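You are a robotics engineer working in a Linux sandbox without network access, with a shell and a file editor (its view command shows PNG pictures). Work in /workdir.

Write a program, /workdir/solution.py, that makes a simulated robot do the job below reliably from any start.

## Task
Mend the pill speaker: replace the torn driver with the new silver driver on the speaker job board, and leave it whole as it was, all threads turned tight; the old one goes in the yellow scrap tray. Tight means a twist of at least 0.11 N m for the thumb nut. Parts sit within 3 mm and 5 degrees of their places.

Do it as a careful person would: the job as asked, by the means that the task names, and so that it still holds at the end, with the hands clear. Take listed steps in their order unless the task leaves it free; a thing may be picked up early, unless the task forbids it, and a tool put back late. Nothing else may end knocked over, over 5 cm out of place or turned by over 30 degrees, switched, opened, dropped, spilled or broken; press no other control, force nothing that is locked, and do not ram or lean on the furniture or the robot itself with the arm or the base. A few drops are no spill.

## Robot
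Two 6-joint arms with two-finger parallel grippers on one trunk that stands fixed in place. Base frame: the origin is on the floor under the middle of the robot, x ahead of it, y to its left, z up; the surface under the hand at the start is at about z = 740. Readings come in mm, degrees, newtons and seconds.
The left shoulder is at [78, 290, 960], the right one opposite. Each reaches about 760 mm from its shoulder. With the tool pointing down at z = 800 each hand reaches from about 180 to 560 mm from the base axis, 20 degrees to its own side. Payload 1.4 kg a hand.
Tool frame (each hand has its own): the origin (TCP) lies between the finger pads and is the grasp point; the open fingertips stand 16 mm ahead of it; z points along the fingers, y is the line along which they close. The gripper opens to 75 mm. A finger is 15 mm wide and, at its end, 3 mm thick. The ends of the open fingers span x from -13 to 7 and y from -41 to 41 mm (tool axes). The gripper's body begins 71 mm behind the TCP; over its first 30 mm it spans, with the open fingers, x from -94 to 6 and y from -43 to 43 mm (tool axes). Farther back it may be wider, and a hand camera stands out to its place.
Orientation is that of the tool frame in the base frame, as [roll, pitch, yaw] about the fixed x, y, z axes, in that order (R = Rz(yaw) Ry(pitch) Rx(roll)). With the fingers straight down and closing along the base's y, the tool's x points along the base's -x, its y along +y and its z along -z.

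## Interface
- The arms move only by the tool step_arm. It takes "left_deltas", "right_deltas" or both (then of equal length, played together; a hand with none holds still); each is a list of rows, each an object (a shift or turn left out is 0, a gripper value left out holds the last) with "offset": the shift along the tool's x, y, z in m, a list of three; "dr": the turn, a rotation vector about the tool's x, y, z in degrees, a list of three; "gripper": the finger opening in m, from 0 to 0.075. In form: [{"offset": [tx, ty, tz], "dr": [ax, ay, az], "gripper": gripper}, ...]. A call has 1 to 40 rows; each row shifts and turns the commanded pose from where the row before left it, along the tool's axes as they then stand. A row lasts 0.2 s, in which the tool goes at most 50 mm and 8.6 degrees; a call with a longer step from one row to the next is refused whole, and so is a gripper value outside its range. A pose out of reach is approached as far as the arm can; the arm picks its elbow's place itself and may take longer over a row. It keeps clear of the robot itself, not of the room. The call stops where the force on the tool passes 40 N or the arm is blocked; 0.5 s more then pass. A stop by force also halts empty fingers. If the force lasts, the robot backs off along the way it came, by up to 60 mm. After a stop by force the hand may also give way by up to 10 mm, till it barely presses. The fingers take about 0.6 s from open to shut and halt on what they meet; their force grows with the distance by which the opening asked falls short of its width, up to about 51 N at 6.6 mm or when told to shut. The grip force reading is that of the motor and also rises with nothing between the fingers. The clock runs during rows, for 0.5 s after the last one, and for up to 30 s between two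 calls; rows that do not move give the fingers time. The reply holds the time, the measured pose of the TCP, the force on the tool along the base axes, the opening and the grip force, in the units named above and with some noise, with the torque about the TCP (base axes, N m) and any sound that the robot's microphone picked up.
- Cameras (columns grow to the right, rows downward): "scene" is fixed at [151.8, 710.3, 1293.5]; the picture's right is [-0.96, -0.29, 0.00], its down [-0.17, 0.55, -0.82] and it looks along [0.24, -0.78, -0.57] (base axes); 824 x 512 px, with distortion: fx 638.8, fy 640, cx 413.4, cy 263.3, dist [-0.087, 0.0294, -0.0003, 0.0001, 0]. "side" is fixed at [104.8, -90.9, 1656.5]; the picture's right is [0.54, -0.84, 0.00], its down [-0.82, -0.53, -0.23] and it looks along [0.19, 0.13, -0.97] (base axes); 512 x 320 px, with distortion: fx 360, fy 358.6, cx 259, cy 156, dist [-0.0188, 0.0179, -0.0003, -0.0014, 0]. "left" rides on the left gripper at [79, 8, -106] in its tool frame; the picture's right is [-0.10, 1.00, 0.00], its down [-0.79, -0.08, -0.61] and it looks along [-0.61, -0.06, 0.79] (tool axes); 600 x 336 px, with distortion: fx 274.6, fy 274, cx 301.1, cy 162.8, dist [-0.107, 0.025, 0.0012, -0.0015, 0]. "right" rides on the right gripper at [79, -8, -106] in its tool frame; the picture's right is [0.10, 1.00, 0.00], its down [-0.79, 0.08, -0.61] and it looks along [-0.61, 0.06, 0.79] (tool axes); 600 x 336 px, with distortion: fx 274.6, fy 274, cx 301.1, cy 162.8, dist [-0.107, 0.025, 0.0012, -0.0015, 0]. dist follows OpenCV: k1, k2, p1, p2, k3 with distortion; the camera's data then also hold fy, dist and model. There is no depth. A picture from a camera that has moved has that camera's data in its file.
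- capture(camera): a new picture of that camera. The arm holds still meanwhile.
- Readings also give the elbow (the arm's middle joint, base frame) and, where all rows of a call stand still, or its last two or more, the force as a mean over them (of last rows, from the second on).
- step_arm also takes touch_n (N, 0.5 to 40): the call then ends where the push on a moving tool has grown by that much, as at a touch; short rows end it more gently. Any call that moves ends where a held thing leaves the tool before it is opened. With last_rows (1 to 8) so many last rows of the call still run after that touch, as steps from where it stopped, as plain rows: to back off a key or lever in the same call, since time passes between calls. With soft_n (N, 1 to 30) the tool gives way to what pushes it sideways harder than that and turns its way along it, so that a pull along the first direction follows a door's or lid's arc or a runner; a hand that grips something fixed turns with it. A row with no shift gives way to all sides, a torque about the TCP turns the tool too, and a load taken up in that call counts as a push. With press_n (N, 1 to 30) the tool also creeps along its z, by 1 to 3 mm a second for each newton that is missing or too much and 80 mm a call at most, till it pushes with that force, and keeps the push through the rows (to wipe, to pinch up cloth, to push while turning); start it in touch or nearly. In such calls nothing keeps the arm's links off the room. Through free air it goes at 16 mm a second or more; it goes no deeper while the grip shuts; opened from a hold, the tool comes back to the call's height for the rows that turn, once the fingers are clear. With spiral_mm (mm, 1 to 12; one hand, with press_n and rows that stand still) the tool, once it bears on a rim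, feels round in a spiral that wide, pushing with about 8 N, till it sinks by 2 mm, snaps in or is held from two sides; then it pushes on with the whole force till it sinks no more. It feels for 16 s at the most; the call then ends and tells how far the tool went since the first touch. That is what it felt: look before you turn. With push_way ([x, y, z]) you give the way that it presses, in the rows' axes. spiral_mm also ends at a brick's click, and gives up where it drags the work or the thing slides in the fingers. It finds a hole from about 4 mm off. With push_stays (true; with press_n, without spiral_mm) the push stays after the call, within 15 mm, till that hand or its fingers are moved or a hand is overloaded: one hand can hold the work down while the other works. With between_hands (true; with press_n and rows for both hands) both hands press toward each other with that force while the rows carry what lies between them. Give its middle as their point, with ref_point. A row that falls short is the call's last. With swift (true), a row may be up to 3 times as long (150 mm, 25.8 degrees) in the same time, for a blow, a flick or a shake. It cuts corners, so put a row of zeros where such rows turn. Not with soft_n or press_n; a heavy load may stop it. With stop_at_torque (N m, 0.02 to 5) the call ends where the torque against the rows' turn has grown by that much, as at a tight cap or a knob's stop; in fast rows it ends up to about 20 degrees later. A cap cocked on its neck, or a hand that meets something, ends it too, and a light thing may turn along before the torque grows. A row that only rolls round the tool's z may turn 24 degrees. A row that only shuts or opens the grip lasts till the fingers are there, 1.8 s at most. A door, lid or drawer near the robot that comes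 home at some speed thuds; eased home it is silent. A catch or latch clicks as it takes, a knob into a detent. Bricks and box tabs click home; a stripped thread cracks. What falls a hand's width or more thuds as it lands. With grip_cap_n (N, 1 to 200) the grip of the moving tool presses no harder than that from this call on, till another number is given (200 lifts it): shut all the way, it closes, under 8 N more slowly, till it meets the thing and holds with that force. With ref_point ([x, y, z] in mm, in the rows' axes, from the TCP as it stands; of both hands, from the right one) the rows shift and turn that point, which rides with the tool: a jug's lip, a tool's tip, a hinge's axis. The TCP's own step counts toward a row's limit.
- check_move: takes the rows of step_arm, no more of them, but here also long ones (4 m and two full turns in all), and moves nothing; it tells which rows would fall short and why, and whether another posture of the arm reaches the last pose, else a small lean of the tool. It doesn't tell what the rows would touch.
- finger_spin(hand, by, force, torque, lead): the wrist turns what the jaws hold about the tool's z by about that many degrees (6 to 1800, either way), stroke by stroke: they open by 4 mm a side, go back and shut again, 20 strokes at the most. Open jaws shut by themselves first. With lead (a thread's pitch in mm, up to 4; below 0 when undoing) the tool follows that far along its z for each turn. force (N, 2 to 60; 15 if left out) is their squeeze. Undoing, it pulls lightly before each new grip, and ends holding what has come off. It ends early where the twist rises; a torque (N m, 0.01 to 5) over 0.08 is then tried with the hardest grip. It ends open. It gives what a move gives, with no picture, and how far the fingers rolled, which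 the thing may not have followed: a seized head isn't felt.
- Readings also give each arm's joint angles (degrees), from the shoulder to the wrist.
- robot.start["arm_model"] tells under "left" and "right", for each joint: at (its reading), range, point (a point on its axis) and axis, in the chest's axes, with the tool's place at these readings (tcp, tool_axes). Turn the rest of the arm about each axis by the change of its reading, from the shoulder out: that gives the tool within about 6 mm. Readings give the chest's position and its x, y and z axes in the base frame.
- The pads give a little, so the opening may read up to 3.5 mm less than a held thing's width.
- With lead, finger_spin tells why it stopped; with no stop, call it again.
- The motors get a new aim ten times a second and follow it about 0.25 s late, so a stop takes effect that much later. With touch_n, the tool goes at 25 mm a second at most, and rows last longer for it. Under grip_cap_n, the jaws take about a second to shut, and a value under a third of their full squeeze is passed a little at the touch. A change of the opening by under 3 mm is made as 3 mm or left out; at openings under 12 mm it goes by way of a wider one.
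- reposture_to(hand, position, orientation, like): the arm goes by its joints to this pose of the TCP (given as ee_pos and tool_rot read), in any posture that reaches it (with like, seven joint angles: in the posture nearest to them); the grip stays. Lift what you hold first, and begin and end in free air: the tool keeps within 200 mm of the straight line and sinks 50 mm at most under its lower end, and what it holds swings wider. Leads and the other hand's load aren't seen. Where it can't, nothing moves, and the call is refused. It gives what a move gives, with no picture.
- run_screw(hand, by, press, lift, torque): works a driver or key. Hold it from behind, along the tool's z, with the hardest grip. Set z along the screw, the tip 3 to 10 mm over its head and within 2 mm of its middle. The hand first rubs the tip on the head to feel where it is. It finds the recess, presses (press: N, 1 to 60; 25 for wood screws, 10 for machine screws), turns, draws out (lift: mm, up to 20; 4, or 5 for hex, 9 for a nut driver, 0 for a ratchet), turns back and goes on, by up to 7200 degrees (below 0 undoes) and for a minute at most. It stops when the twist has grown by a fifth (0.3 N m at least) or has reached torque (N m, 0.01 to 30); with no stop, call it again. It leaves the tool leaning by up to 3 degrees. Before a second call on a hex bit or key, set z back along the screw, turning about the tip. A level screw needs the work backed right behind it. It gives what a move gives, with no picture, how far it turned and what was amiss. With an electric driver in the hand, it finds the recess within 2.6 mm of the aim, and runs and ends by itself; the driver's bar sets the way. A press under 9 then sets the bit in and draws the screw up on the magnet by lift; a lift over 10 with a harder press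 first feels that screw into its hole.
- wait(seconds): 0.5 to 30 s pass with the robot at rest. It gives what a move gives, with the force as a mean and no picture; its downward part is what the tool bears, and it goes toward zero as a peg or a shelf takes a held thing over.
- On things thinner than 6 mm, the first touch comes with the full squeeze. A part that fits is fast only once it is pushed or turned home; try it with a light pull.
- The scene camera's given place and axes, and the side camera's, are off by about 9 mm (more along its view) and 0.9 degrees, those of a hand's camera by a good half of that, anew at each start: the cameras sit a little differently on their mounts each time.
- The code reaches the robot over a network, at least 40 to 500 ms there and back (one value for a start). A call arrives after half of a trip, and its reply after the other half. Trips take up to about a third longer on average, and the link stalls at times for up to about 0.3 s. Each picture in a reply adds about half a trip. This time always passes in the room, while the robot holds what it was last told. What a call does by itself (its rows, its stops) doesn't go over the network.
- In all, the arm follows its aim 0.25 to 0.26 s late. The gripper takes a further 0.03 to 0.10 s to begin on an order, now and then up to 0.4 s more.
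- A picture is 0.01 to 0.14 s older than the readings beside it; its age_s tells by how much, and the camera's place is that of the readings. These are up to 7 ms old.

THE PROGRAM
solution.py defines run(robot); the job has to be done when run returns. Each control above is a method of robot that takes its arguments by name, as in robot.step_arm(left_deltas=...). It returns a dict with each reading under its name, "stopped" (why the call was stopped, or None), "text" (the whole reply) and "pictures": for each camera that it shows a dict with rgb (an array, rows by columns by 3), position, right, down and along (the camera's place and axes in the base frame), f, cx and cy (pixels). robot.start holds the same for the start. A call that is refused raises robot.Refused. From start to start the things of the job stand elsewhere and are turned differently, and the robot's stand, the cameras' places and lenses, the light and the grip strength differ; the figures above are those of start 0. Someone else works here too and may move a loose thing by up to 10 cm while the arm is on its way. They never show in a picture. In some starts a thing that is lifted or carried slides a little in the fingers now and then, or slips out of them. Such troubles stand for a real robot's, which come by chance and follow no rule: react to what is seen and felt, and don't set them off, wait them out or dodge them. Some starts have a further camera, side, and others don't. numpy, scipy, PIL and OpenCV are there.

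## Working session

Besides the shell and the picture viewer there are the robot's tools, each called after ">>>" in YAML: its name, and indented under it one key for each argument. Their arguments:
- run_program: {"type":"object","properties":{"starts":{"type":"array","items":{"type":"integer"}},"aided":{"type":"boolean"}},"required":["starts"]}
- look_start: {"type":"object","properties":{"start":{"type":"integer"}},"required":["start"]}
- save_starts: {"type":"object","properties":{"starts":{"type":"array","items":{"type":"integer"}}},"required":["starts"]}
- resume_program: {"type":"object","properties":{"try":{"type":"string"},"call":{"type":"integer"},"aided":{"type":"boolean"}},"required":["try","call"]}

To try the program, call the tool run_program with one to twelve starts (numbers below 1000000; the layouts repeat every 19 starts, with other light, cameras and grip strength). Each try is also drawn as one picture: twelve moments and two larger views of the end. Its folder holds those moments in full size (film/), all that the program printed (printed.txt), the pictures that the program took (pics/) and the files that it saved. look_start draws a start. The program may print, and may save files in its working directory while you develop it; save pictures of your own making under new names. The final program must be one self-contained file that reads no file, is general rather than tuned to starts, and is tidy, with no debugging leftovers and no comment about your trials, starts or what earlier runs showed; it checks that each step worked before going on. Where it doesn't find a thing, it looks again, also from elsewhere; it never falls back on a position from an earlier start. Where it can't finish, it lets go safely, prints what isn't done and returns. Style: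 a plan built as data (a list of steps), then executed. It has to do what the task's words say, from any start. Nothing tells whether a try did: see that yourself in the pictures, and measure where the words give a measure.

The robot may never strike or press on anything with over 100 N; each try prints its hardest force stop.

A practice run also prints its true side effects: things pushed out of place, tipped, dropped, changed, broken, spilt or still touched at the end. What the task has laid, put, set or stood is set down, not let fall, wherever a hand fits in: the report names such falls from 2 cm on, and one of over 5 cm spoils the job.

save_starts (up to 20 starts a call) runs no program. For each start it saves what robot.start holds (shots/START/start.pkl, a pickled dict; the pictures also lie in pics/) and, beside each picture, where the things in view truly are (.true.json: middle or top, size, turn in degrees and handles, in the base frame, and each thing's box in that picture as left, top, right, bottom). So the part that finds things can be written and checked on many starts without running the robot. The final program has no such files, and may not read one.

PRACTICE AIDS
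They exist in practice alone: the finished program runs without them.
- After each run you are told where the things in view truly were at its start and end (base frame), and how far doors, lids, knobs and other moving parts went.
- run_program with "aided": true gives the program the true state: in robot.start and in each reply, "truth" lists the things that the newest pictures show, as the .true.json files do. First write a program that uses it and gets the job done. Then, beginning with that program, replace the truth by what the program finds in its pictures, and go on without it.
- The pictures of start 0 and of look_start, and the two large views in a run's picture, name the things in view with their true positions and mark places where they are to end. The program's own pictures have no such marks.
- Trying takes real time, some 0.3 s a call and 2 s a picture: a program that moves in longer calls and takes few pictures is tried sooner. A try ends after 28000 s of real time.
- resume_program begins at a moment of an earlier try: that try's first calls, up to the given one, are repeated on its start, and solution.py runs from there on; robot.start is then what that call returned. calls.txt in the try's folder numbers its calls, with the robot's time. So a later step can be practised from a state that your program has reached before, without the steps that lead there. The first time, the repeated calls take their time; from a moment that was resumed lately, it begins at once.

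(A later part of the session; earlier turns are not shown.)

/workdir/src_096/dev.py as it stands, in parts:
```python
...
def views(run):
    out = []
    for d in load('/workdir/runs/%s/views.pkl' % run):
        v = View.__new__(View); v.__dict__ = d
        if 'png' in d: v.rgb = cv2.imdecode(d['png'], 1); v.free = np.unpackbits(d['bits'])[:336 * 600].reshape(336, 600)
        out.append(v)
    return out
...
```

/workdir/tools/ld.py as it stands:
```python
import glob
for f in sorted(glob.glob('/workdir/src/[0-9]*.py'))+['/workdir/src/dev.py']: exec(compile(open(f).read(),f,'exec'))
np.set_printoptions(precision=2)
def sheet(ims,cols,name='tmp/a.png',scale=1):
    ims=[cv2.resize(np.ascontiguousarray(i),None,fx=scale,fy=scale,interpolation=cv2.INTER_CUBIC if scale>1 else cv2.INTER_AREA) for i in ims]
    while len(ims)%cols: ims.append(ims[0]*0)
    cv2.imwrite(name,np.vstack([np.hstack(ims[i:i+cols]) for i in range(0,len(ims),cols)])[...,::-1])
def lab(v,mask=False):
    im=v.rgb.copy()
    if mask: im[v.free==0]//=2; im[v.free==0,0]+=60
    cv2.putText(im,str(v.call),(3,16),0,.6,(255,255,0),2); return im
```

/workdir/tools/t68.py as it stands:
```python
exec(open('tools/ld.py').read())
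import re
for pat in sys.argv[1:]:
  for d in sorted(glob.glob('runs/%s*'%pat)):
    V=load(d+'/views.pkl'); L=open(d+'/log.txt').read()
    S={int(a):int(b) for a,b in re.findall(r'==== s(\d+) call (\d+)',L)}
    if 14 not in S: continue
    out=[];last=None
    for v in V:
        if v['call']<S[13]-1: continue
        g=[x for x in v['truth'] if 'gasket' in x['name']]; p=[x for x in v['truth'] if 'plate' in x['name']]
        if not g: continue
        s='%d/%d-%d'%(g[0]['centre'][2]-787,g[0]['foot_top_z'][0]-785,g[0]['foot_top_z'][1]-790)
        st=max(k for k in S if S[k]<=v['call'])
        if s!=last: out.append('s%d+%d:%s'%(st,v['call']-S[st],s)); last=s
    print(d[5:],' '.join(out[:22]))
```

>>> run_program:
  starts: [86,87,88,89,90,91,92,93,94,95,96,97]
  aided: true

```text
start 86: the program ran to its end; ended at 1383 s after 667 calls; force stops 0; side effects: none; picture: runs/096_start86/film.png
truly, at the start (base frame, mm): pill speaker housing middle [416.0, 349.0, 776.0], turned -94.0 degrees; silver driver middle [577.0, 414.0, 762.0], turned -157.0 degrees; pill speaker grille middle [416.0, 349.0, 790.0], turned -94.0 degrees; yellow scrap tray top [558.0, 112.0, 753.0], turned -45.0 degrees; parts rest middle [369.0, 158.0, 756.0], turned -89.0 degrees; speaker job board middle [464.0, 159.0, 744.0], turned -89.0 degrees; solder reel middle [331.0, -240.0, 754.0], turned -85.0 degrees; scrap tray middle [558.0, 112.0, 759.0], turned 135.0 degrees; solder reel middle [331.0, -326.0, 754.0], turned -94.0 degrees
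truly, at the end (base frame, mm): pill speaker housing middle [409.0, 348.0, 776.0], turned -93.0 degrees; silver driver middle [413.0, 395.0, 775.0], turned -3.0 degrees; pill speaker grille middle [409.0, 348.0, 790.0], turned -93.0 degrees; torn driver middle [552.0, 111.0, 766.0], turned 45.0 degrees; yellow scrap tray top [558.0, 112.0, 753.0], turned -45.0 degrees; solder reel middle [331.0, -326.0, 754.0], turned -94.0 degrees; flux tin middle [331.0, -410.0, 755.0], turned -90.0 degrees; solder reel middle [331.0, -240.0, 754.0], turned -85.0 degrees; parts rest middle [369.0, 158.0, 756.0], turned -89.0 degrees; speaker job board middle [464.0, 159.0, 744.0], turned -89.0 degrees; wooden caddy middle [571.0, -330.0, 762.0], turned -90.0 degrees; scrap tray middle [558.0, 112.0, 759.0], turned 135.0 degrees
    trouble: the first nut isn't where it was
DONE call 667 t 1382.8

start 87: the program ran to its end; ended at 1450 s after 675 calls; force stops 0; side effects: none; picture: runs/096_start87/film.png
truly, at the start (base frame, mm): pill speaker housing middle [402.0, 87.0, 776.0], turned -79.0 degrees; silver driver middle [422.0, 287.0, 762.0], turned -58.0 degrees; pill speaker grille middle [402.0, 87.0, 790.0], turned -79.0 degrees; yellow scrap tray top [433.0, -106.0, 753.0], turned 95.0 degrees; speaker job board middle [362.0, 55.0, 744.0], turned -89.0 degrees; parts rest middle [267.0, 54.0, 756.0], turned -89.0 degrees; scrap tray middle [433.0, -106.0, 759.0], turned -85.0 degrees; solder reel middle [231.0, -340.0, 754.0], turned -85.0 degrees; speaker leaflet middle [657.0, 33.0, 873.0], turned -89.0 degrees; solder reel middle [231.0, -426.0, 754.0], turned -94.0 degrees; blue cloth middle [647.0, 384.0, 762.0], its own corners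 [[666.0, 322.0, 741.0], [586.0, 291.0, 758.0], [618.0, 447.0, 741.0], [788.0, 339.0, 760.0]], 19% lying open
truly, at the end (base frame, mm): pill speaker housing middle [402.0, 87.0, 776.0], turned -79.0 degrees; silver driver middle [392.0, 134.0, 775.0], turned -80.0 degrees; pill speaker grille middle [402.0, 87.0, 790.0], turned -79.0 degrees; torn driver middle [429.0, -102.0, 766.0], turned -85.0 degrees; yellow scrap tray top [433.0, -106.0, 753.0], turned 95.0 degrees; solder reel middle [231.0, -340.0, 754.0], turned -85.0 degrees; solder reel middle [231.0, -426.0, 754.0], turned -94.0 degrees; flux tin middle [231.0, -510.0, 755.0], turned -90.0 degrees; wooden caddy middle [471.0, -430.0, 762.0], turned -90.0 degrees; parts rest middle [267.0, 54.0, 756.0], turned -89.0 degrees; scrap tray middle [433.0, -106.0, 759.0], turned -85.0 degrees; speaker job board middle [362.0, 55.0, 744.0], turned -89.0 degrees; blue cloth middle [647.0, 384.0, 762.0], its own corners [[666.0, 322.0, 741.0], [586.0, 291.0, 758.0], [618.0, 447.0, 741.0], [788.0, 339.0, 760.0]], 19% lying open
    trouble: the speaker isn't where it was
DONE call 675 t 1449.9

start 88: the program ran to its end; ended at 1314 s after 609 calls; force stops 0; side effects: none; picture: runs/096_start88/film.png
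truly, at the start (base frame, mm): pill speaker housing middle [467.0, 119.0, 776.0], turned -84.0 degrees; silver driver middle [528.0, 341.0, 762.0], turned 135.0 degrees; pill speaker grille middle [467.0, 119.0, 790.0], turned -84.0 degrees; yellow scrap tray top [366.0, -2.0, 753.0], turned -88.0 degrees; scrap tray middle [366.0, -2.0, 759.0], turned 92.0 degrees; solder reel middle [281.0, -240.0, 754.0], turned -85.0 degrees; parts rest middle [307.0, 147.0, 756.0], turned -87.0 degrees; speaker job board middle [402.0, 151.0, 744.0], turned -87.0 degrees; solder reel middle [281.0, -326.0, 754.0], turned -94.0 degrees; flux tin middle [281.0, -410.0, 755.0], turned -90.0 degrees; wooden caddy middle [521.0, -330.0, 762.0], turned -90.0 degrees
truly, at the end (base frame, mm): pill speaker housing middle [467.0, 117.0, 776.0], turned -84.0 degrees; silver driver middle [462.0, 165.0, 775.0], turned 7.0 degrees; pill speaker grille middle [467.0, 117.0, 790.0], turned -83.0 degrees; torn driver middle [364.0, -7.0, 766.0], turned -88.0 degrees; yellow scrap tray top [366.0, -1.0, 753.0], turned -88.0 degrees; solder reel middle [281.0, -326.0, 754.0], turned -94.0 degrees; solder reel middle [281.0, -240.0, 754.0], turned -85.0 degrees; flux tin middle [281.0, -410.0, 755.0], turned -90.0 degrees; parts rest middle [308.0, 147.0, 756.0], turned -87.0 degrees; speaker job board middle [403.0, 151.0, 744.0], turned -87.0 degrees; wooden caddy middle [521.0, -330.0, 762.0], turned -90.0 degrees; scrap tray middle [366.0, -1.0, 759.0], turned 92.0 degrees
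DONE call 609 t 1313.7

start 89: the program ran to its end; ended at 1439 s after 660 calls; force stops 0; side effects: none; picture: runs/096_start89/film.png
truly, at the start (base frame, mm): pill speaker housing middle [408.0, 74.0, 776.0], turned -95.0 degrees; silver driver middle [418.0, 285.0, 762.0], turned 111.0 degrees; pill speaker grille middle [408.0, 74.0, 790.0], turned -95.0 degrees; yellow scrap tray top [287.0, -31.0, 753.0], turned -94.0 degrees; scrap tray middle [287.0, -31.0, 759.0], turned 86.0 degrees; parts rest middle [214.0, 90.0, 756.0], turned -91.0 degrees; speaker job board middle [309.0, 88.0, 744.0], turned -91.0 degrees; solder reel middle [181.0, -290.0, 754.0], turned -85.0 degrees; speaker leaflet middle [628.0, 59.0, 873.0], turned -90.0 degrees; wooden caddy middle [421.0, -380.0, 762.0], turned -90.0 degrees; solder reel middle [181.0, -376.0, 754.0], turned -94.0 degrees; flux tin middle [181.0, -460.0, 755.0], turned -90.0 degrees
truly, at the end (base frame, mm): pill speaker housing middle [404.0, 74.0, 776.0], turned -96.0 degrees; silver driver middle [409.0, 121.0, 775.0], turned 85.0 degrees; pill speaker grille middle [404.0, 74.0, 790.0], turned -96.0 degrees; torn driver middle [286.0, -35.0, 766.0], turned -94.0 degrees; yellow scrap tray top [287.0, -31.0, 753.0], turned -94.0 degrees; solder reel middle [181.0, -290.0, 754.0], turned -85.0 degrees; solder reel middle [181.0, -376.0, 754.0], turned -94.0 degrees; flux tin middle [181.0, -460.0, 755.0], turned -90.0 degrees; wooden caddy middle [421.0, -380.0, 762.0], turned -90.0 degrees; parts rest middle [214.0, 90.0, 756.0], turned -91.0 degrees; speaker job board middle [309.0, 88.0, 744.0], turned -91.0 degrees; scrap tray middle [287.0, -31.0, 759.0],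 turned 86.0 degrees; blue cloth middle [597.0, 434.0, 762.0], its own corners [[616.0, 372.0, 741.0], [536.0, 341.0, 758.0], [568.0, 497.0, 741.0], [738.0, 389.0, 760.0]], 19% lying open
DONE call 660 t 1438.7

start 90: the program ran to its end; ended at 707 s after 333 calls; force stops 0; side effects: pill left is still touched; pill nut b is still touched; picture: runs/096_start90/film.png
truly, at the start (base frame, mm): pill speaker housing middle [473.0, 199.0, 776.0], turned -93.0 degrees; silver driver middle [344.0, 269.0, 762.0], turned 108.0 degrees; pill speaker grille middle [473.0, 199.0, 790.0], turned -93.0 degrees; yellow scrap tray top [364.0, -78.0, 753.0], turned -40.0 degrees; scrap tray middle [364.0, -78.0, 759.0], turned 140.0 degrees; parts rest middle [250.0, 56.0, 756.0], turned -90.0 degrees; speaker job board middle [345.0, 57.0, 744.0], turned -90.0 degrees; solder reel middle [231.0, -340.0, 754.0], turned -85.0 degrees; blue cloth middle [647.0, 384.0, 762.0], its own corners [[666.0, 322.0, 741.0], [586.0, 292.0, 758.0], [618.0, 447.0, 741.0], [788.0, 339.0, 760.0]], 19% lying open; speaker leaflet middle [649.0, -20.0, 873.0], turned -84.0 degrees; solder reel middle [231.0, -426.0, 754.0], turned -94.0 degrees
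truly, at the end (base frame, mm): pill speaker housing middle [385.0, 126.0, 776.0], turned -104.0 degrees; silver driver middle [399.0, 291.0, 762.0], turned 106.0 degrees; silver driver middle [375.0, 79.0, 775.0], turned -103.0 degrees; driver gasket middle [386.0, 126.0, 787.0], turned -104.0 degrees; clamp plate middle [386.0, 126.0, 796.0], turned -104.0 degrees; thumb nut middle [477.0, 207.0, 754.0], turned 4.0 degrees; thumb nut middle [415.0, 285.0, 779.0], turned 39.0 degrees; pill speaker grille middle [460.0, 38.0, 768.0], turned -89.0 degrees; torn driver middle [397.0, 173.0, 775.0], turned -103.0 degrees; yellow scrap tray top [364.0, -78.0, 753.0], turned -40.0 degrees; solder reel middle [231.0, -340.0, 754.0], turned -85.0 degrees; solder reel middle [231.0, -426.0, 754.0], turned -94.0 degrees; speaker job board middle [345.0, 57.0, 744.0], turned -90.0 degrees; blue cloth middle [647.0, 384.0, 762.0], its own corners [[666.0, 322.0, 741.0], [586.0, 292.0, 758.0], [618.0, 447.0, 741.0], [788.0, 339.0, 760.0]], 19% lying open; flux tin middle [231.0, -510.0, 755.0], turned -90.0 degrees; parts rest middle [250.0, 56.0, 756.0], turned -90.0 degrees
    trouble: the left arm is held back
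    trouble: the left arm is held back
    trouble: the left arm is held back
    trouble: the left arm is held back
    trouble: the left arm is held back
    trouble: the left arm is held back
FAILED at 6 unscrew the second thumb nut call 333

start 91: the program ran to its end; ended at 1427 s after 600 calls; force stops 0; side effects: none; picture: runs/096_start91/film.png
truly, at the start (base frame, mm): pill speaker housing middle [489.0, 148.0, 776.0], turned -72.0 degrees; silver driver middle [382.0, 339.0, 762.0], turned -101.0 degrees; pill speaker grille middle [489.0, 148.0, 790.0], turned -72.0 degrees; yellow scrap tray top [453.0, -131.0, 753.0], turned 88.0 degrees; parts rest middle [305.0, 109.0, 756.0], turned -92.0 degrees; speaker job board middle [400.0, 106.0, 744.0], turned -92.0 degrees; scrap tray middle [453.0, -131.0, 759.0], turned -92.0 degrees; solder reel middle [281.0, -290.0, 754.0], turned -85.0 degrees; solder reel middle [281.0, -376.0, 754.0], turned -94.0 degrees; speaker leaflet middle [725.0, 62.0, 873.0], turned -87.0 degrees
truly, at the end (base frame, mm): pill speaker housing middle [485.0, 146.0, 776.0], turned -73.0 degrees; silver driver middle [471.0, 192.0, 775.0], turned -72.0 degrees; pill speaker grille middle [485.0, 146.0, 790.0], turned -72.0 degrees; torn driver middle [454.0, -127.0, 766.0], turned -92.0 degrees; yellow scrap tray top [453.0, -131.0, 753.0], turned 88.0 degrees; solder reel middle [281.0, -290.0, 754.0], turned -85.0 degrees; solder reel middle [281.0, -376.0, 754.0], turned -94.0 degrees; flux tin middle [281.0, -460.0, 755.0], turned -90.0 degrees; parts rest middle [305.0, 109.0, 756.0], turned -92.0 degrees; speaker job board middle [400.0, 106.0, 744.0], turned -92.0 degrees;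 scrap tray middle [453.0, -131.0, 759.0], turned -92.0 degrees; wooden caddy middle [521.0, -380.0, 762.0], turned -90.0 degrees
DONE call 600 t 1427.0

start 92: the program ran to its end; ended at 1470 s after 727 calls; force stops 0; side effects: none; picture: runs/096_start92/film.png
truly, at the start (base frame, mm): pill speaker housing middle [273.0, 263.0, 776.0], turned -83.0 degrees; silver driver middle [367.0, 139.0, 762.0], turned -5.0 degrees; pill speaker grille middle [273.0, 263.0, 790.0], turned -83.0 degrees; yellow scrap tray top [412.0, -80.0, 753.0], turned 53.0 degrees; parts rest middle [246.0, 87.0, 756.0], turned -89.0 degrees; speaker job board middle [341.0, 88.0, 744.0], turned -89.0 degrees; scrap tray middle [412.0, -80.0, 759.0], turned -127.0 degrees; solder reel middle [231.0, -290.0, 754.0], turned -85.0 degrees; blue cloth middle [647.0, 434.0, 762.0], its own corners [[666.0, 372.0, 741.0], [586.0, 341.0, 758.0], [618.0, 497.0, 741.0], [788.0, 389.0, 760.0]], 19% lying open; speaker leaflet middle [653.0, 75.0, 873.0], turned -90.0 degrees; solder reel middle [231.0, -376.0, 754.0], turned -94.0 degrees
truly, at the end (base frame, mm): pill speaker housing middle [269.0, 260.0, 776.0], turned -83.0 degrees; silver driver middle [263.0, 307.0, 775.0], turned 98.0 degrees; pill speaker grille middle [269.0, 260.0, 790.0], turned -82.0 degrees; torn driver middle [410.0, -76.0, 766.0], turned -128.0 degrees; yellow scrap tray top [412.0, -80.0, 753.0], turned 53.0 degrees; solder reel middle [231.0, -290.0, 754.0], turned -85.0 degrees; solder reel middle [231.0, -376.0, 754.0], turned -94.0 degrees; flux tin middle [231.0, -460.0, 755.0], turned -90.0 degrees; wooden caddy middle [471.0, -380.0, 762.0], turned -90.0 degrees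; parts rest middle [246.0, 87.0, 756.0], turned -89.0 degrees; speaker job board middle [341.0, 88.0, 744.0], turned -89.0 degrees; scrap tray middle [412.0, -80.0, 759.0], turned -127.0 degrees; blue cloth middle [647.0, 434.0, 762.0], its own corners [[666.0, 372.0, 741.0], [586.0, 341.0, 758.0], [618.0, 497.0, 741.0], [788.0, 389.0, 760.0]], 19% lying open
    trouble: the left arm stopped in row 13 (left hand): the held thing left the tool
    trouble: the left arm stopped in row 7 (left hand): the held thing left the tool
    trouble: the first nut isn't between the fingers
DONE call 727 t 1470.0

start 93: the program ran to its end; ended at 1420 s after 621 calls; force stops 0; side effects: none; picture: runs/096_start93/film.png
truly, at the start (base frame, mm): pill speaker housing middle [469.0, -20.0, 776.0], turned -104.0 degrees; silver driver middle [468.0, 267.0, 762.0], turned -127.0 degrees; pill speaker grille middle [469.0, -20.0, 790.0], turned -104.0 degrees; yellow scrap tray top [470.0, -230.0, 753.0], turned 91.0 degrees; parts rest middle [312.0, 3.0, 756.0], turned -89.0 degrees; scrap tray middle [470.0, -230.0, 759.0], turned -89.0 degrees; speaker job board middle [407.0, 4.0, 744.0], turned -89.0 degrees; solder reel middle [281.0, -390.0, 754.0], turned -85.0 degrees; solder reel middle [281.0, -476.0, 754.0], turned -94.0 degrees; yellow knob middle [379.0, 760.0, 749.0], turned -94.0 degrees; speaker leaflet middle [708.0, -43.0, 873.0], turned -86.0 degrees; blue knob middle [444.0, 790.0, 749.0], turned -94.0 degrees; relay middle [514.0, 755.0, 757.0], turned -86.0 degrees
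truly, at the end (base frame, mm): pill speaker housing middle [465.0, -18.0, 776.0], turned -104.0 degrees; silver driver middle [478.0, 28.0, 775.0], turned 165.0 degrees; pill speaker grille middle [465.0, -18.0, 790.0], turned -104.0 degrees; torn driver middle [466.0, -226.0, 766.0], turned -90.0 degrees; yellow scrap tray top [470.0, -230.0, 753.0], turned 91.0 degrees; solder reel middle [281.0, -390.0, 754.0], turned -85.0 degrees; solder reel middle [281.0, -476.0, 754.0], turned -94.0 degrees; scrap tray middle [470.0, -230.0, 759.0], turned -89.0 degrees; flux tin middle [281.0, -560.0, 755.0], turned -90.0 degrees; wooden caddy middle [521.0, -480.0, 762.0], turned -90.0 degrees; parts rest middle [312.0, 3.0, 756.0], turned -89.0 degrees; speaker job board middle [407.0, 4.0, 744.0], turned -89.0 degrees
DONE call 621 t 1420.1

start 94: the program ran to its end; ended at 1346 s after 594 calls; force stops 0; side effects: none; picture: runs/096_start94/film.png
truly, at the start (base frame, mm): pill speaker housing middle [422.0, 134.0, 776.0], turned -74.0 degrees; silver driver middle [435.0, 399.0, 762.0], turned 168.0 degrees; pill speaker grille middle [422.0, 134.0, 790.0], turned -74.0 degrees; yellow scrap tray top [378.0, -89.0, 753.0], turned 90.0 degrees; speaker job board middle [318.0, 146.0, 744.0], turned -90.0 degrees; scrap tray middle [378.0, -89.0, 759.0], turned -90.0 degrees; parts rest middle [223.0, 147.0, 756.0], turned -90.0 degrees; solder reel middle [181.0, -240.0, 754.0], turned -85.0 degrees; speaker leaflet middle [623.0, 139.0, 873.0], turned -90.0 degrees; solder reel middle [181.0, -326.0, 754.0], turned -94.0 degrees; wooden caddy middle [421.0, -330.0, 762.0], turned -90.0 degrees; blue cloth middle [597.0, 484.0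, 762.0], its own corners [[616.0, 422.0, 741.0], [536.0, 391.0, 758.0], [568.0, 547.0, 741.0], [738.0, 439.0, 760.0]], 19% lying open
truly, at the end (base frame, mm): pill speaker housing middle [418.0, 133.0, 776.0], turned -74.0 degrees; silver driver middle [405.0, 179.0, 775.0], turned 106.0 degrees; pill speaker grille middle [418.0, 133.0, 790.0], turned -74.0 degrees; torn driver middle [376.0, -85.0, 766.0], turned -150.0 degrees; yellow scrap tray top [379.0, -88.0, 753.0], turned 90.0 degrees; solder reel middle [181.0, -326.0, 754.0], turned -94.0 degrees; solder reel middle [181.0, -240.0, 754.0], turned -85.0 degrees; flux tin middle [181.0, -410.0, 755.0], turned -90.0 degrees; wooden caddy middle [421.0, -330.0, 762.0], turned -90.0 degrees; parts rest middle [224.0, 147.0, 756.0], turned -90.0 degrees; speaker job board middle [319.0, 147.0, 744.0], turned -90.0 degrees; scrap tray middle [379.0, -88.0, 759.0], turned -90.0 degrees; speaker leaflet middle [623.0, 139.0, 873.0], turned -90.0 degrees; blue cloth middle [597.0, 484.0, 762.0], its own corners [[616.0, 422.0, 741.0], [536.0, 391.0, 758.0], [568.0, 547.0, 741.0], [738.0, 439.0, 760.0]], 19% lying open
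DONE call 594 t 1346.4

start 95: the program ran to its end; ended at 1350 s after 612 calls; force stops 0; side effects: none; picture: runs/096_start95/film.png
truly, at the start (base frame, mm): pill speaker housing middle [405.0, 91.0, 776.0], turned -109.0 degrees; silver driver middle [323.0, 259.0, 762.0], turned -83.0 degrees; pill speaker grille middle [405.0, 91.0, 790.0], turned -109.0 degrees; yellow scrap tray top [291.0, -118.0, 753.0], turned 148.0 degrees; scrap tray middle [291.0, -118.0, 759.0], turned -32.0 degrees; speaker job board middle [315.0, 46.0, 744.0], turned -89.0 degrees; parts rest middle [220.0, 44.0, 756.0], turned -89.0 degrees; speaker leaflet middle [612.0, 61.0, 873.0], turned -90.0 degrees; solder reel middle [181.0, -340.0, 754.0], turned -85.0 degrees; blue cloth middle [597.0, 384.0, 762.0], its own corners [[616.0, 322.0, 741.0], [536.0, 291.0, 758.0], [568.0, 447.0, 741.0], [738.0, 339.0, 760.0]], 19% lying open; solder reel middle [181.0, -426.0, 754.0], turned -94.0 degrees; wooden caddy middle [421.0, -430.0, 762.0], turned -90.0 degrees
truly, at the end (base frame, mm): pill speaker housing middle [400.0, 183.0, 776.0], turned -103.0 degrees; silver driver middle [329.0, 254.0, 762.0], turned -70.0 degrees; silver driver middle [390.0, 136.0, 775.0], turned -103.0 degrees; driver gasket middle [262.0, 196.0, 751.0], turned -90.0 degrees; clamp plate middle [353.0, 203.0, 767.0], turned -103.0 degrees; thumb nut middle [335.0, 33.0, 754.0], turned -128.0 degrees; thumb nut middle [316.0, -23.0, 754.0], turned 27.0 degrees; pill speaker grille middle [421.0, -31.0, 768.0], turned -105.0 degrees; torn driver middle [293.0, -115.0, 766.0], turned -153.0 degrees; yellow scrap tray top [291.0, -118.0, 753.0], turned 148.0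 degrees; scrap tray middle [291.0, -118.0, 759.0], turned -32.0 degrees; speaker job board middle [315.0, 46.0, 744.0], turned -89.0 degrees; parts rest middle [220.0, 44.0, 756.0], turned -89.0 degrees; speaker leaflet middle [612.0, 61.0, 873.0], turned -90.0 degrees; solder reel middle [181.0, -340.0, 754.0], turned -85.0 degrees; blue cloth middle [597.0, 384.0, 762.0], its own corners [[616.0, 322.0, 741.0], [536.0, 291.0, 758.0], [568.0, 447.0, 741.0], [738.0, 339.0, 760.0]], 19% lying open
    trouble: the left arm stopped in row 6 (left hand): the held thing left the tool
    trouble: the left arm stopped in row 7 (left hand): the held thing left the tool
    trouble: there is no room for the parts
    trouble: there is no room for the parts
    trouble: there is no room for the parts
    trouble: there is no room for the parts
    trouble: there is no room for the parts
FAILED at 11 put the new driver in call 612

start 96: the program ran to its end; ended at 1418 s after 613 calls; force stops 0; side effects: none; picture: runs/096_start96/film.png
truly, at the start (base frame, mm): pill speaker housing middle [526.0, 89.0, 776.0], turned -63.0 degrees; silver driver middle [494.0, 327.0, 762.0], turned -148.0 degrees; pill speaker grille middle [526.0, 89.0, 790.0], turned -63.0 degrees; yellow scrap tray top [521.0, -138.0, 753.0], turned 90.0 degrees; parts rest middle [368.0, 98.0, 756.0], turned -90.0 degrees; speaker job board middle [463.0, 97.0, 744.0], turned -90.0 degrees; solder reel middle [331.0, -290.0, 754.0], turned -85.0 degrees; scrap tray middle [521.0, -138.0, 759.0], turned -90.0 degrees; solder reel middle [331.0, -376.0, 754.0], turned -94.0 degrees; flux tin middle [331.0, -460.0, 755.0], turned -90.0 degrees
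truly, at the end (base frame, mm): pill speaker housing middle [524.0, 86.0, 776.0], turned -63.0 degrees; silver driver middle [503.0, 129.0, 775.0], turned -154.0 degrees; pill speaker grille middle [524.0, 86.0, 790.0], turned -63.0 degrees; torn driver middle [523.0, -133.0, 766.0], turned -90.0 degrees; yellow scrap tray top [522.0, -138.0, 753.0], turned 90.0 degrees; solder reel middle [331.0, -290.0, 754.0], turned -85.0 degrees; solder reel middle [331.0, -376.0, 754.0], turned -94.0 degrees; flux tin middle [331.0, -460.0, 755.0], turned -90.0 degrees; parts rest middle [367.0, 98.0, 756.0], turned -91.0 degrees; speaker job board middle [463.0, 97.0, 744.0], turned -90.0 degrees; scrap tray middle [522.0, -138.0, 759.0], turned -90.0 degrees; wooden caddy middle [571.0, -380.0, 762.0], turned -90.0 degrees
DONE call 613 t 1417.5

start 97: the program ran to its end; ended at 1294 s after 640 calls; force stops 0; side effects: none; picture: runs/096_start97/film.png
truly, at the start (base frame, mm): pill speaker housing middle [447.0, 82.0, 776.0], turned -104.0 degrees; silver driver middle [300.0, 217.0, 762.0], turned -39.0 degrees; pill speaker grille middle [447.0, 82.0, 790.0], turned -104.0 degrees; yellow scrap tray top [454.0, -115.0, 753.0], turned -135.0 degrees; parts rest middle [264.0, 46.0, 756.0], turned -92.0 degrees; speaker job board middle [359.0, 43.0, 744.0], turned -92.0 degrees; scrap tray middle [454.0, -115.0, 759.0], turned 45.0 degrees; solder reel middle [231.0, -340.0, 754.0], turned -85.0 degrees; solder reel middle [231.0, -426.0, 754.0], turned -94.0 degrees; speaker leaflet middle [677.0, 7.0, 873.0], turned -92.0 degrees
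truly, at the end (base frame, mm): pill speaker housing middle [401.0, 119.0, 776.0], turned -92.0 degrees; silver driver middle [311.0, 227.0, 766.0], turned -45.0 degrees; silver driver middle [400.0, 71.0, 775.0], turned -92.0 degrees; driver gasket middle [329.0, -81.0, 751.0], turned 28.0 degrees; clamp plate middle [474.0, 96.0, 755.0], turned -92.0 degrees; thumb nut middle [268.0, -48.0, 754.0], turned -140.0 degrees; thumb nut middle [304.0, -25.0, 754.0], turned -31.0 degrees; pill speaker grille middle [383.0, 324.0, 768.0], turned -1.0 degrees; torn driver middle [460.0, -120.0, 766.0], turned -134.0 degrees; yellow scrap tray top [454.0, -115.0, 753.0], turned -135.0 degrees; parts rest middle [264.0, 46.0, 756.0], turned -92.0 degrees; speaker job board middle [359.0, 43.0, 744.0], turned -92.0 degrees; scrap tray middle [454.0, -115.0, 759.0], turned 45.0 degrees; solder reel middle [231.0, -340.0, 754.0], turned -85.0 degrees; speaker leaflet middle [677.0, 7.0, 873.0], turned -92.0 degrees; blue cloth middle [647.0, 384.0, 762.0], its own corners [[666.0, 322.0, 741.0], [586.0, 291.0, 758.0], [618.0, 447.0, 741.0], [788.0, 339.0, 760.0]], 19% lying open
    trouble: the left arm stopped in row 23 (left hand): the held thing left the tool
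    trouble: the left arm stopped in row 7 (left hand): the held thing left the tool
    trouble: there is no room for the parts
    trouble: there is no room for the parts
    trouble: there is no room for the parts
    trouble: there is no room for the parts
    trouble: there is no room for the parts
FAILED at 11 put the new driver in call 640
```

```bash
cd /workdir; python tools/t68.py 096 | cut -c1-200; for s in 86 87 88 89 91 92 93 94 96; do grep -B1 "==== s17" runs/096_start$s/log.txt | head -1 | grep -o "nut \[[^]]*\]" | awk '{printf "%s ",$4}'; done; echo; grep -n -m1 -B8 -A14 TROUBLE runs/096_start90/log.txt | cut -c1-170; for s in 95 97; do echo == $s; grep -n -A22 "row 7 (left hand): the held thing left the tool  @" runs/096_start$s/log.txt | cut -c1-150; done
```

```text
096_start86 s13+0:0/0-0 s14+55:1/0-1 s15+0:0/0-0 s18+10:14/12-14 s19+0:0/0-0
096_start87 s13+0:0/0-0 s14+48:1/0-0 s14+50:0/0-0 s18+10:13/12-13 s19+0:0/0-0
096_start88 s13+0:0/0-0
096_start89 s13+0:0/0-0 s14+94:1/0-0 s14+97:0/0-0
096_start91 s13+0:0/0-0
096_start92 s13+0:0/0-0 s18+11:9/7-9 s19+0:0/0-0
096_start93 s13+0:0/0-0 s14+52:1/0-0 s15+0:0/0-0
096_start94 s13+0:0/0-0 s14+52:1/0-1 s15+0:0/0-0
096_start96 s13+0:0/0-0 s14+53:1/0-1 s15+0:0/0-0 s18+10:16/14-18 s19+0:0/0-0
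799.0] 799.0] 799.0] 799.0] 799.0] 799.0] 799.0] 799.0] 799.0] 799.0] 799.0] 799.0] 799.0] 799.0] 799.0] 799.0] 799.0] 799.0] 
114-      c273 l speaker  [386.4 124.1 750.3] 77.0 d [-0.  -0.3  1.3  0.  -0.1  0.5] ag 0.59
115-      c275 l speaker  [387.  124.  750.2] 76.3 d [ 0.5 -0.1 -0.  -0.3  0.1 -0.6] ag 0.75
116-      c276 l second nut (held)  [366.3  34.6 824.5] -0.4 d [-0.  -0.2 -0.  -0.   0.   0. ] ag 0.88
117-    T: housing [385.0, 126.0, 776.0] -103.0 0; silv [398.0, 293.0, 762.0] 106.0 0; silv [375.0, 80.0, 775.0] -103.0 0; gasket [386.0, 126.0, 787.0] -104.0 0; plate [3
118-  put c276 t629 left [414.8 282.6 749. ] 1
119-      c279 l second nut (held)  [407.6 283.5 772.6] 0.3 d [-0.1  0.   0.3  0.  -0.  -0. ] ag 0.64
120-      c280 reset left lag [ 0.4  2.8  1.7 -4.6 -0.5  1. ]
121-      c282 reset left lag [ 0.4  2.7  1.7 -4.6  0.8  1. ]
122:   TROUBLE the left arm is held back  @ take_out:2088/set_aside:1700/put:1679/move:691/followed:706/followed:703
123-  regroup c283 t642
124-      c283 reset left lag [ 0.2  0.2  0.5 -0.3  0.2  0.2]
125-      c285 reset right lag [ 0.1 -0.1 -0.3  0.9  0.2  0. ]
126-  put c287 t647 left [414.8 282.6 749. ] 1
127-      c289 l second nut (held)  [412.9 283.9 772.1] 0.7 d [ 0.  -0.   0.3 -0.  -0.  -0. ] ag 0.76
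128-      c290 reset left lag [ 0.3  3.1  1.5 -3.4 -0.5  0.5]
129-      c292 reset left lag [ 0.4  3.   1.5 -3.3  0.9 -0.3]
130-   TROUBLE the left arm is held back  @ regroup:2150/free_hands:2146/set_aside:1700/put:1679/move:691/followed:706/followed:703
131-  regroup c293 t655
132-      c293 reset left lag [ 0.2  0.2  0.5 -0.2  0.2  0.2]
133-      c295 reset right lag [-0.  -0.   0.2 -0.   0.1  0. ]
134-  put c297 t660 left [414.8 282.6 749. ] 1
135-      c299 l second nut (held)  [413.1 283.3 772.5] 0.7 d [-0.   0.   0.2 -0.  -0.  -0. ] ag 0.80
136-      c300 reset left lag [ 0.4  2.8  2.  -3.9 -0.5  0.7]
== 95
184:   TROUBLE the left arm stopped in row 7 (left hand): the held thing left the tool  @ insert:1772/see_past:1753/travel:955/cross:981/move:690/send
185-  regroup c375 t848
186-  search c379 t852 new driver
187-    -> True cpu 2.6 [330.  256.7 749.5] 110
188-  search c383 t861 torn driver
189-    -> True cpu 1.4 [ 292.5 -112.5  750.6] 27
190-  search c386 t868 gasket
191-    -> True cpu 3.4 [263.7 197.5 748.8] 90
192-  search c389 t877 plate
193-    -> True cpu 4.7 [358.4 205.4 761. ] 77
194-  search c391 t884 second nut
195-    -> True cpu 0.3 [315.4 -22.5 749. ] -30
196-  search c394 t895 first nut
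197-    -> True cpu 0.3 [336.7  35.3 749. ] 150
198-  search c397 t903 grille
199-      c400 r grille  [420.6 -29.1 748.7] 75.7 d [-0.5  1.  -0.3 -0.2  0.   0.1] ag 0.00
200-    -> True cpu 0.2 [420.6 -29.1 748.7] 76
201-  search c400 t910 speaker
202-    -> True cpu 0.6 [401.8 185.5 748.5] 77
203-  survey c403 t916
204-  reallot c424 t951
205-    -> -90 cpu 0.4
206-   TROUBLE there is no room for the parts  @ _run_module_as_main:203/_run_code:88/<module>:75/put_in:2103/get_ready:2073
== 97
197:   TROUBLE the left arm stopped in row 7 (left hand): the held thing left the tool  @ insert:1772/see_past:1753/travel:955/cross:981/move:690/send
198-  regroup c392 t823
199-  search c395 t825 new driver
200-    -> True cpu 14.9 [320.4 219.5 760.1] 46
201-  search c420 t890 torn driver
202-    -> True cpu 1.3 [ 461.  -120.4  749.6] 46
203-  search c422 t895 gasket
204-    -> True cpu 3.6 [331.2 -83.1 748.6] -152
205-  search c424 t898 plate
206-    -> True cpu 4.8 [474.5  94.4 748.5] 88
207-  search c427 t908 second nut
208-    -> True cpu 0.4 [305.1 -26.  749. ] -32
209-  search c430 t919 first nut
210-    -> True cpu 0.3 [268.8 -48.4 749. ] 178
211-  search c432 t921 grille
212-      c435 l grille  [384.5 325.7 749.5] 179.3 d [-0.   0.4  0.5  0.1  0.   0. ] ag 0.00
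213-    -> True cpu 0.2 [384.5 325.7 749.5] 179
214-  search c435 t927 speaker
215-    -> True cpu 0.6 [401.9 118.7 747.9] 88
216-  survey c437 t930
217-  reallot c458 t960
218-    -> -90 cpu 0.7
219-   TROUBLE there is no room for the parts  @ _run_module_as_main:203/_run_code:88/<module>:75/put_in:2103/get_ready:2073
```

```bash
cd /workdir && grep -n "TROUBLE\|^#\|  put \|  pick " runs/096_start95/log.txt | sed -n 10,32p | cut -c1-170; grep -n "TROUBLE" runs/096_start97/log.txt runs/096_start92/log.txt | grep held | cut -c1-220; python - <<'E'
exec(open('/workdir/tools/ld.py').read())
ims=[]
for r,cs in (('096_start95',(379,392)),('096_start97',(395,402))):
    V=[v for v in views(r) if cs[0]<=v.call<=cs[1]]
    ims+=[lab(V[0]),lab(V[-1])]
    print([ (x['name'],x['centre'],x['tilt']) for x in V[0].truth if x.get('tilt')])
sheet(ims,2)
E
```

```text
92:  put c224 t511 left [338.5  37.5 749. ] 150
97:# unscrew the second thumb nut
118:  put c273 t639 left [318.5 -22.5 749. ] -30
123:# take the clamp plate out
126:  pick c282 t654 plate left ease 18
129:  put c289 t669 left [358.5 347.5 749. ] 180
131:   TROUBLE the left arm stopped in row 6 (left hand): the held thing left the tool  @ set_aside:1700/put:1670/travel:955/cross:981/move:690/send:2277/send:671
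148:# take the gasket out
151:  pick c332 t757 gasket left ease 6
154:  put c340 t777 left [268.5 197.5 749. ] 90
159:# see which driver is torn
162:# put the torn driver into the scrap tray
165:  pick c350 t796 torn driver left ease 9
168:  put c358 t814 left [ 289.1 -115.   753. ] 28 tray
174:# put the new driver in
178:  pick c366 t830 new driver left ease 1
184:   TROUBLE the left arm stopped in row 7 (left hand): the held thing left the tool  @ insert:1772/see_past:1753/travel:955/cross:981/move:690/send:2277/send:671
206:   TROUBLE there is no room for the parts  @ _run_module_as_main:203/_run_code:88/<module>:75/put_in:2103/get_ready:2073
232:   TROUBLE there is no room for the parts  @ _run_module_as_main:203/_run_code:88/<module>:75/put_in:2103/get_ready:2073
258:   TROUBLE there is no room for the parts  @ _run_module_as_main:203/_run_code:88/<module>:75/put_in:2103/get_ready:2073
284:   TROUBLE there is no room for the parts  @ _run_module_as_main:203/_run_code:88/<module>:75/put_in:2103/get_ready:2073
310:   TROUBLE there is no room for the parts  @ _run_module_as_main:203/_run_code:88/<module>:75/put_in:2103/get_ready:2073
runs/096_start97/log.txt:145:   TROUBLE the left arm stopped in row 23 (left hand): the held thing left the tool  @ set_aside:1700/put:1670/travel:955/cross:981/move:690/send:2277/send:671
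runs/096_start97/log.txt:197:   TROUBLE the left arm stopped in row 7 (left hand): the held thing left the tool  @ insert:1772/see_past:1753/travel:955/cross:981/move:690/send:2277/send:671
runs/096_start92/log.txt:127:   TROUBLE the left arm stopped in row 13 (left hand): the held thing left the tool  @ set_aside:1700/put:1670/travel:955/cross:981/move:690/send:2277/send:671
runs/096_start92/log.txt:214:   TROUBLE the left arm stopped in row 7 (left hand): the held thing left the tool  @ fit:1801/fetch:1709/pick:1646/rise:741/move:690/send:2277/send:671
[('clamp plate', [353.0, 203.0, 767.0], 31)]
[('silver driver', [311.0, 227.0, 766.0], 64)]
```

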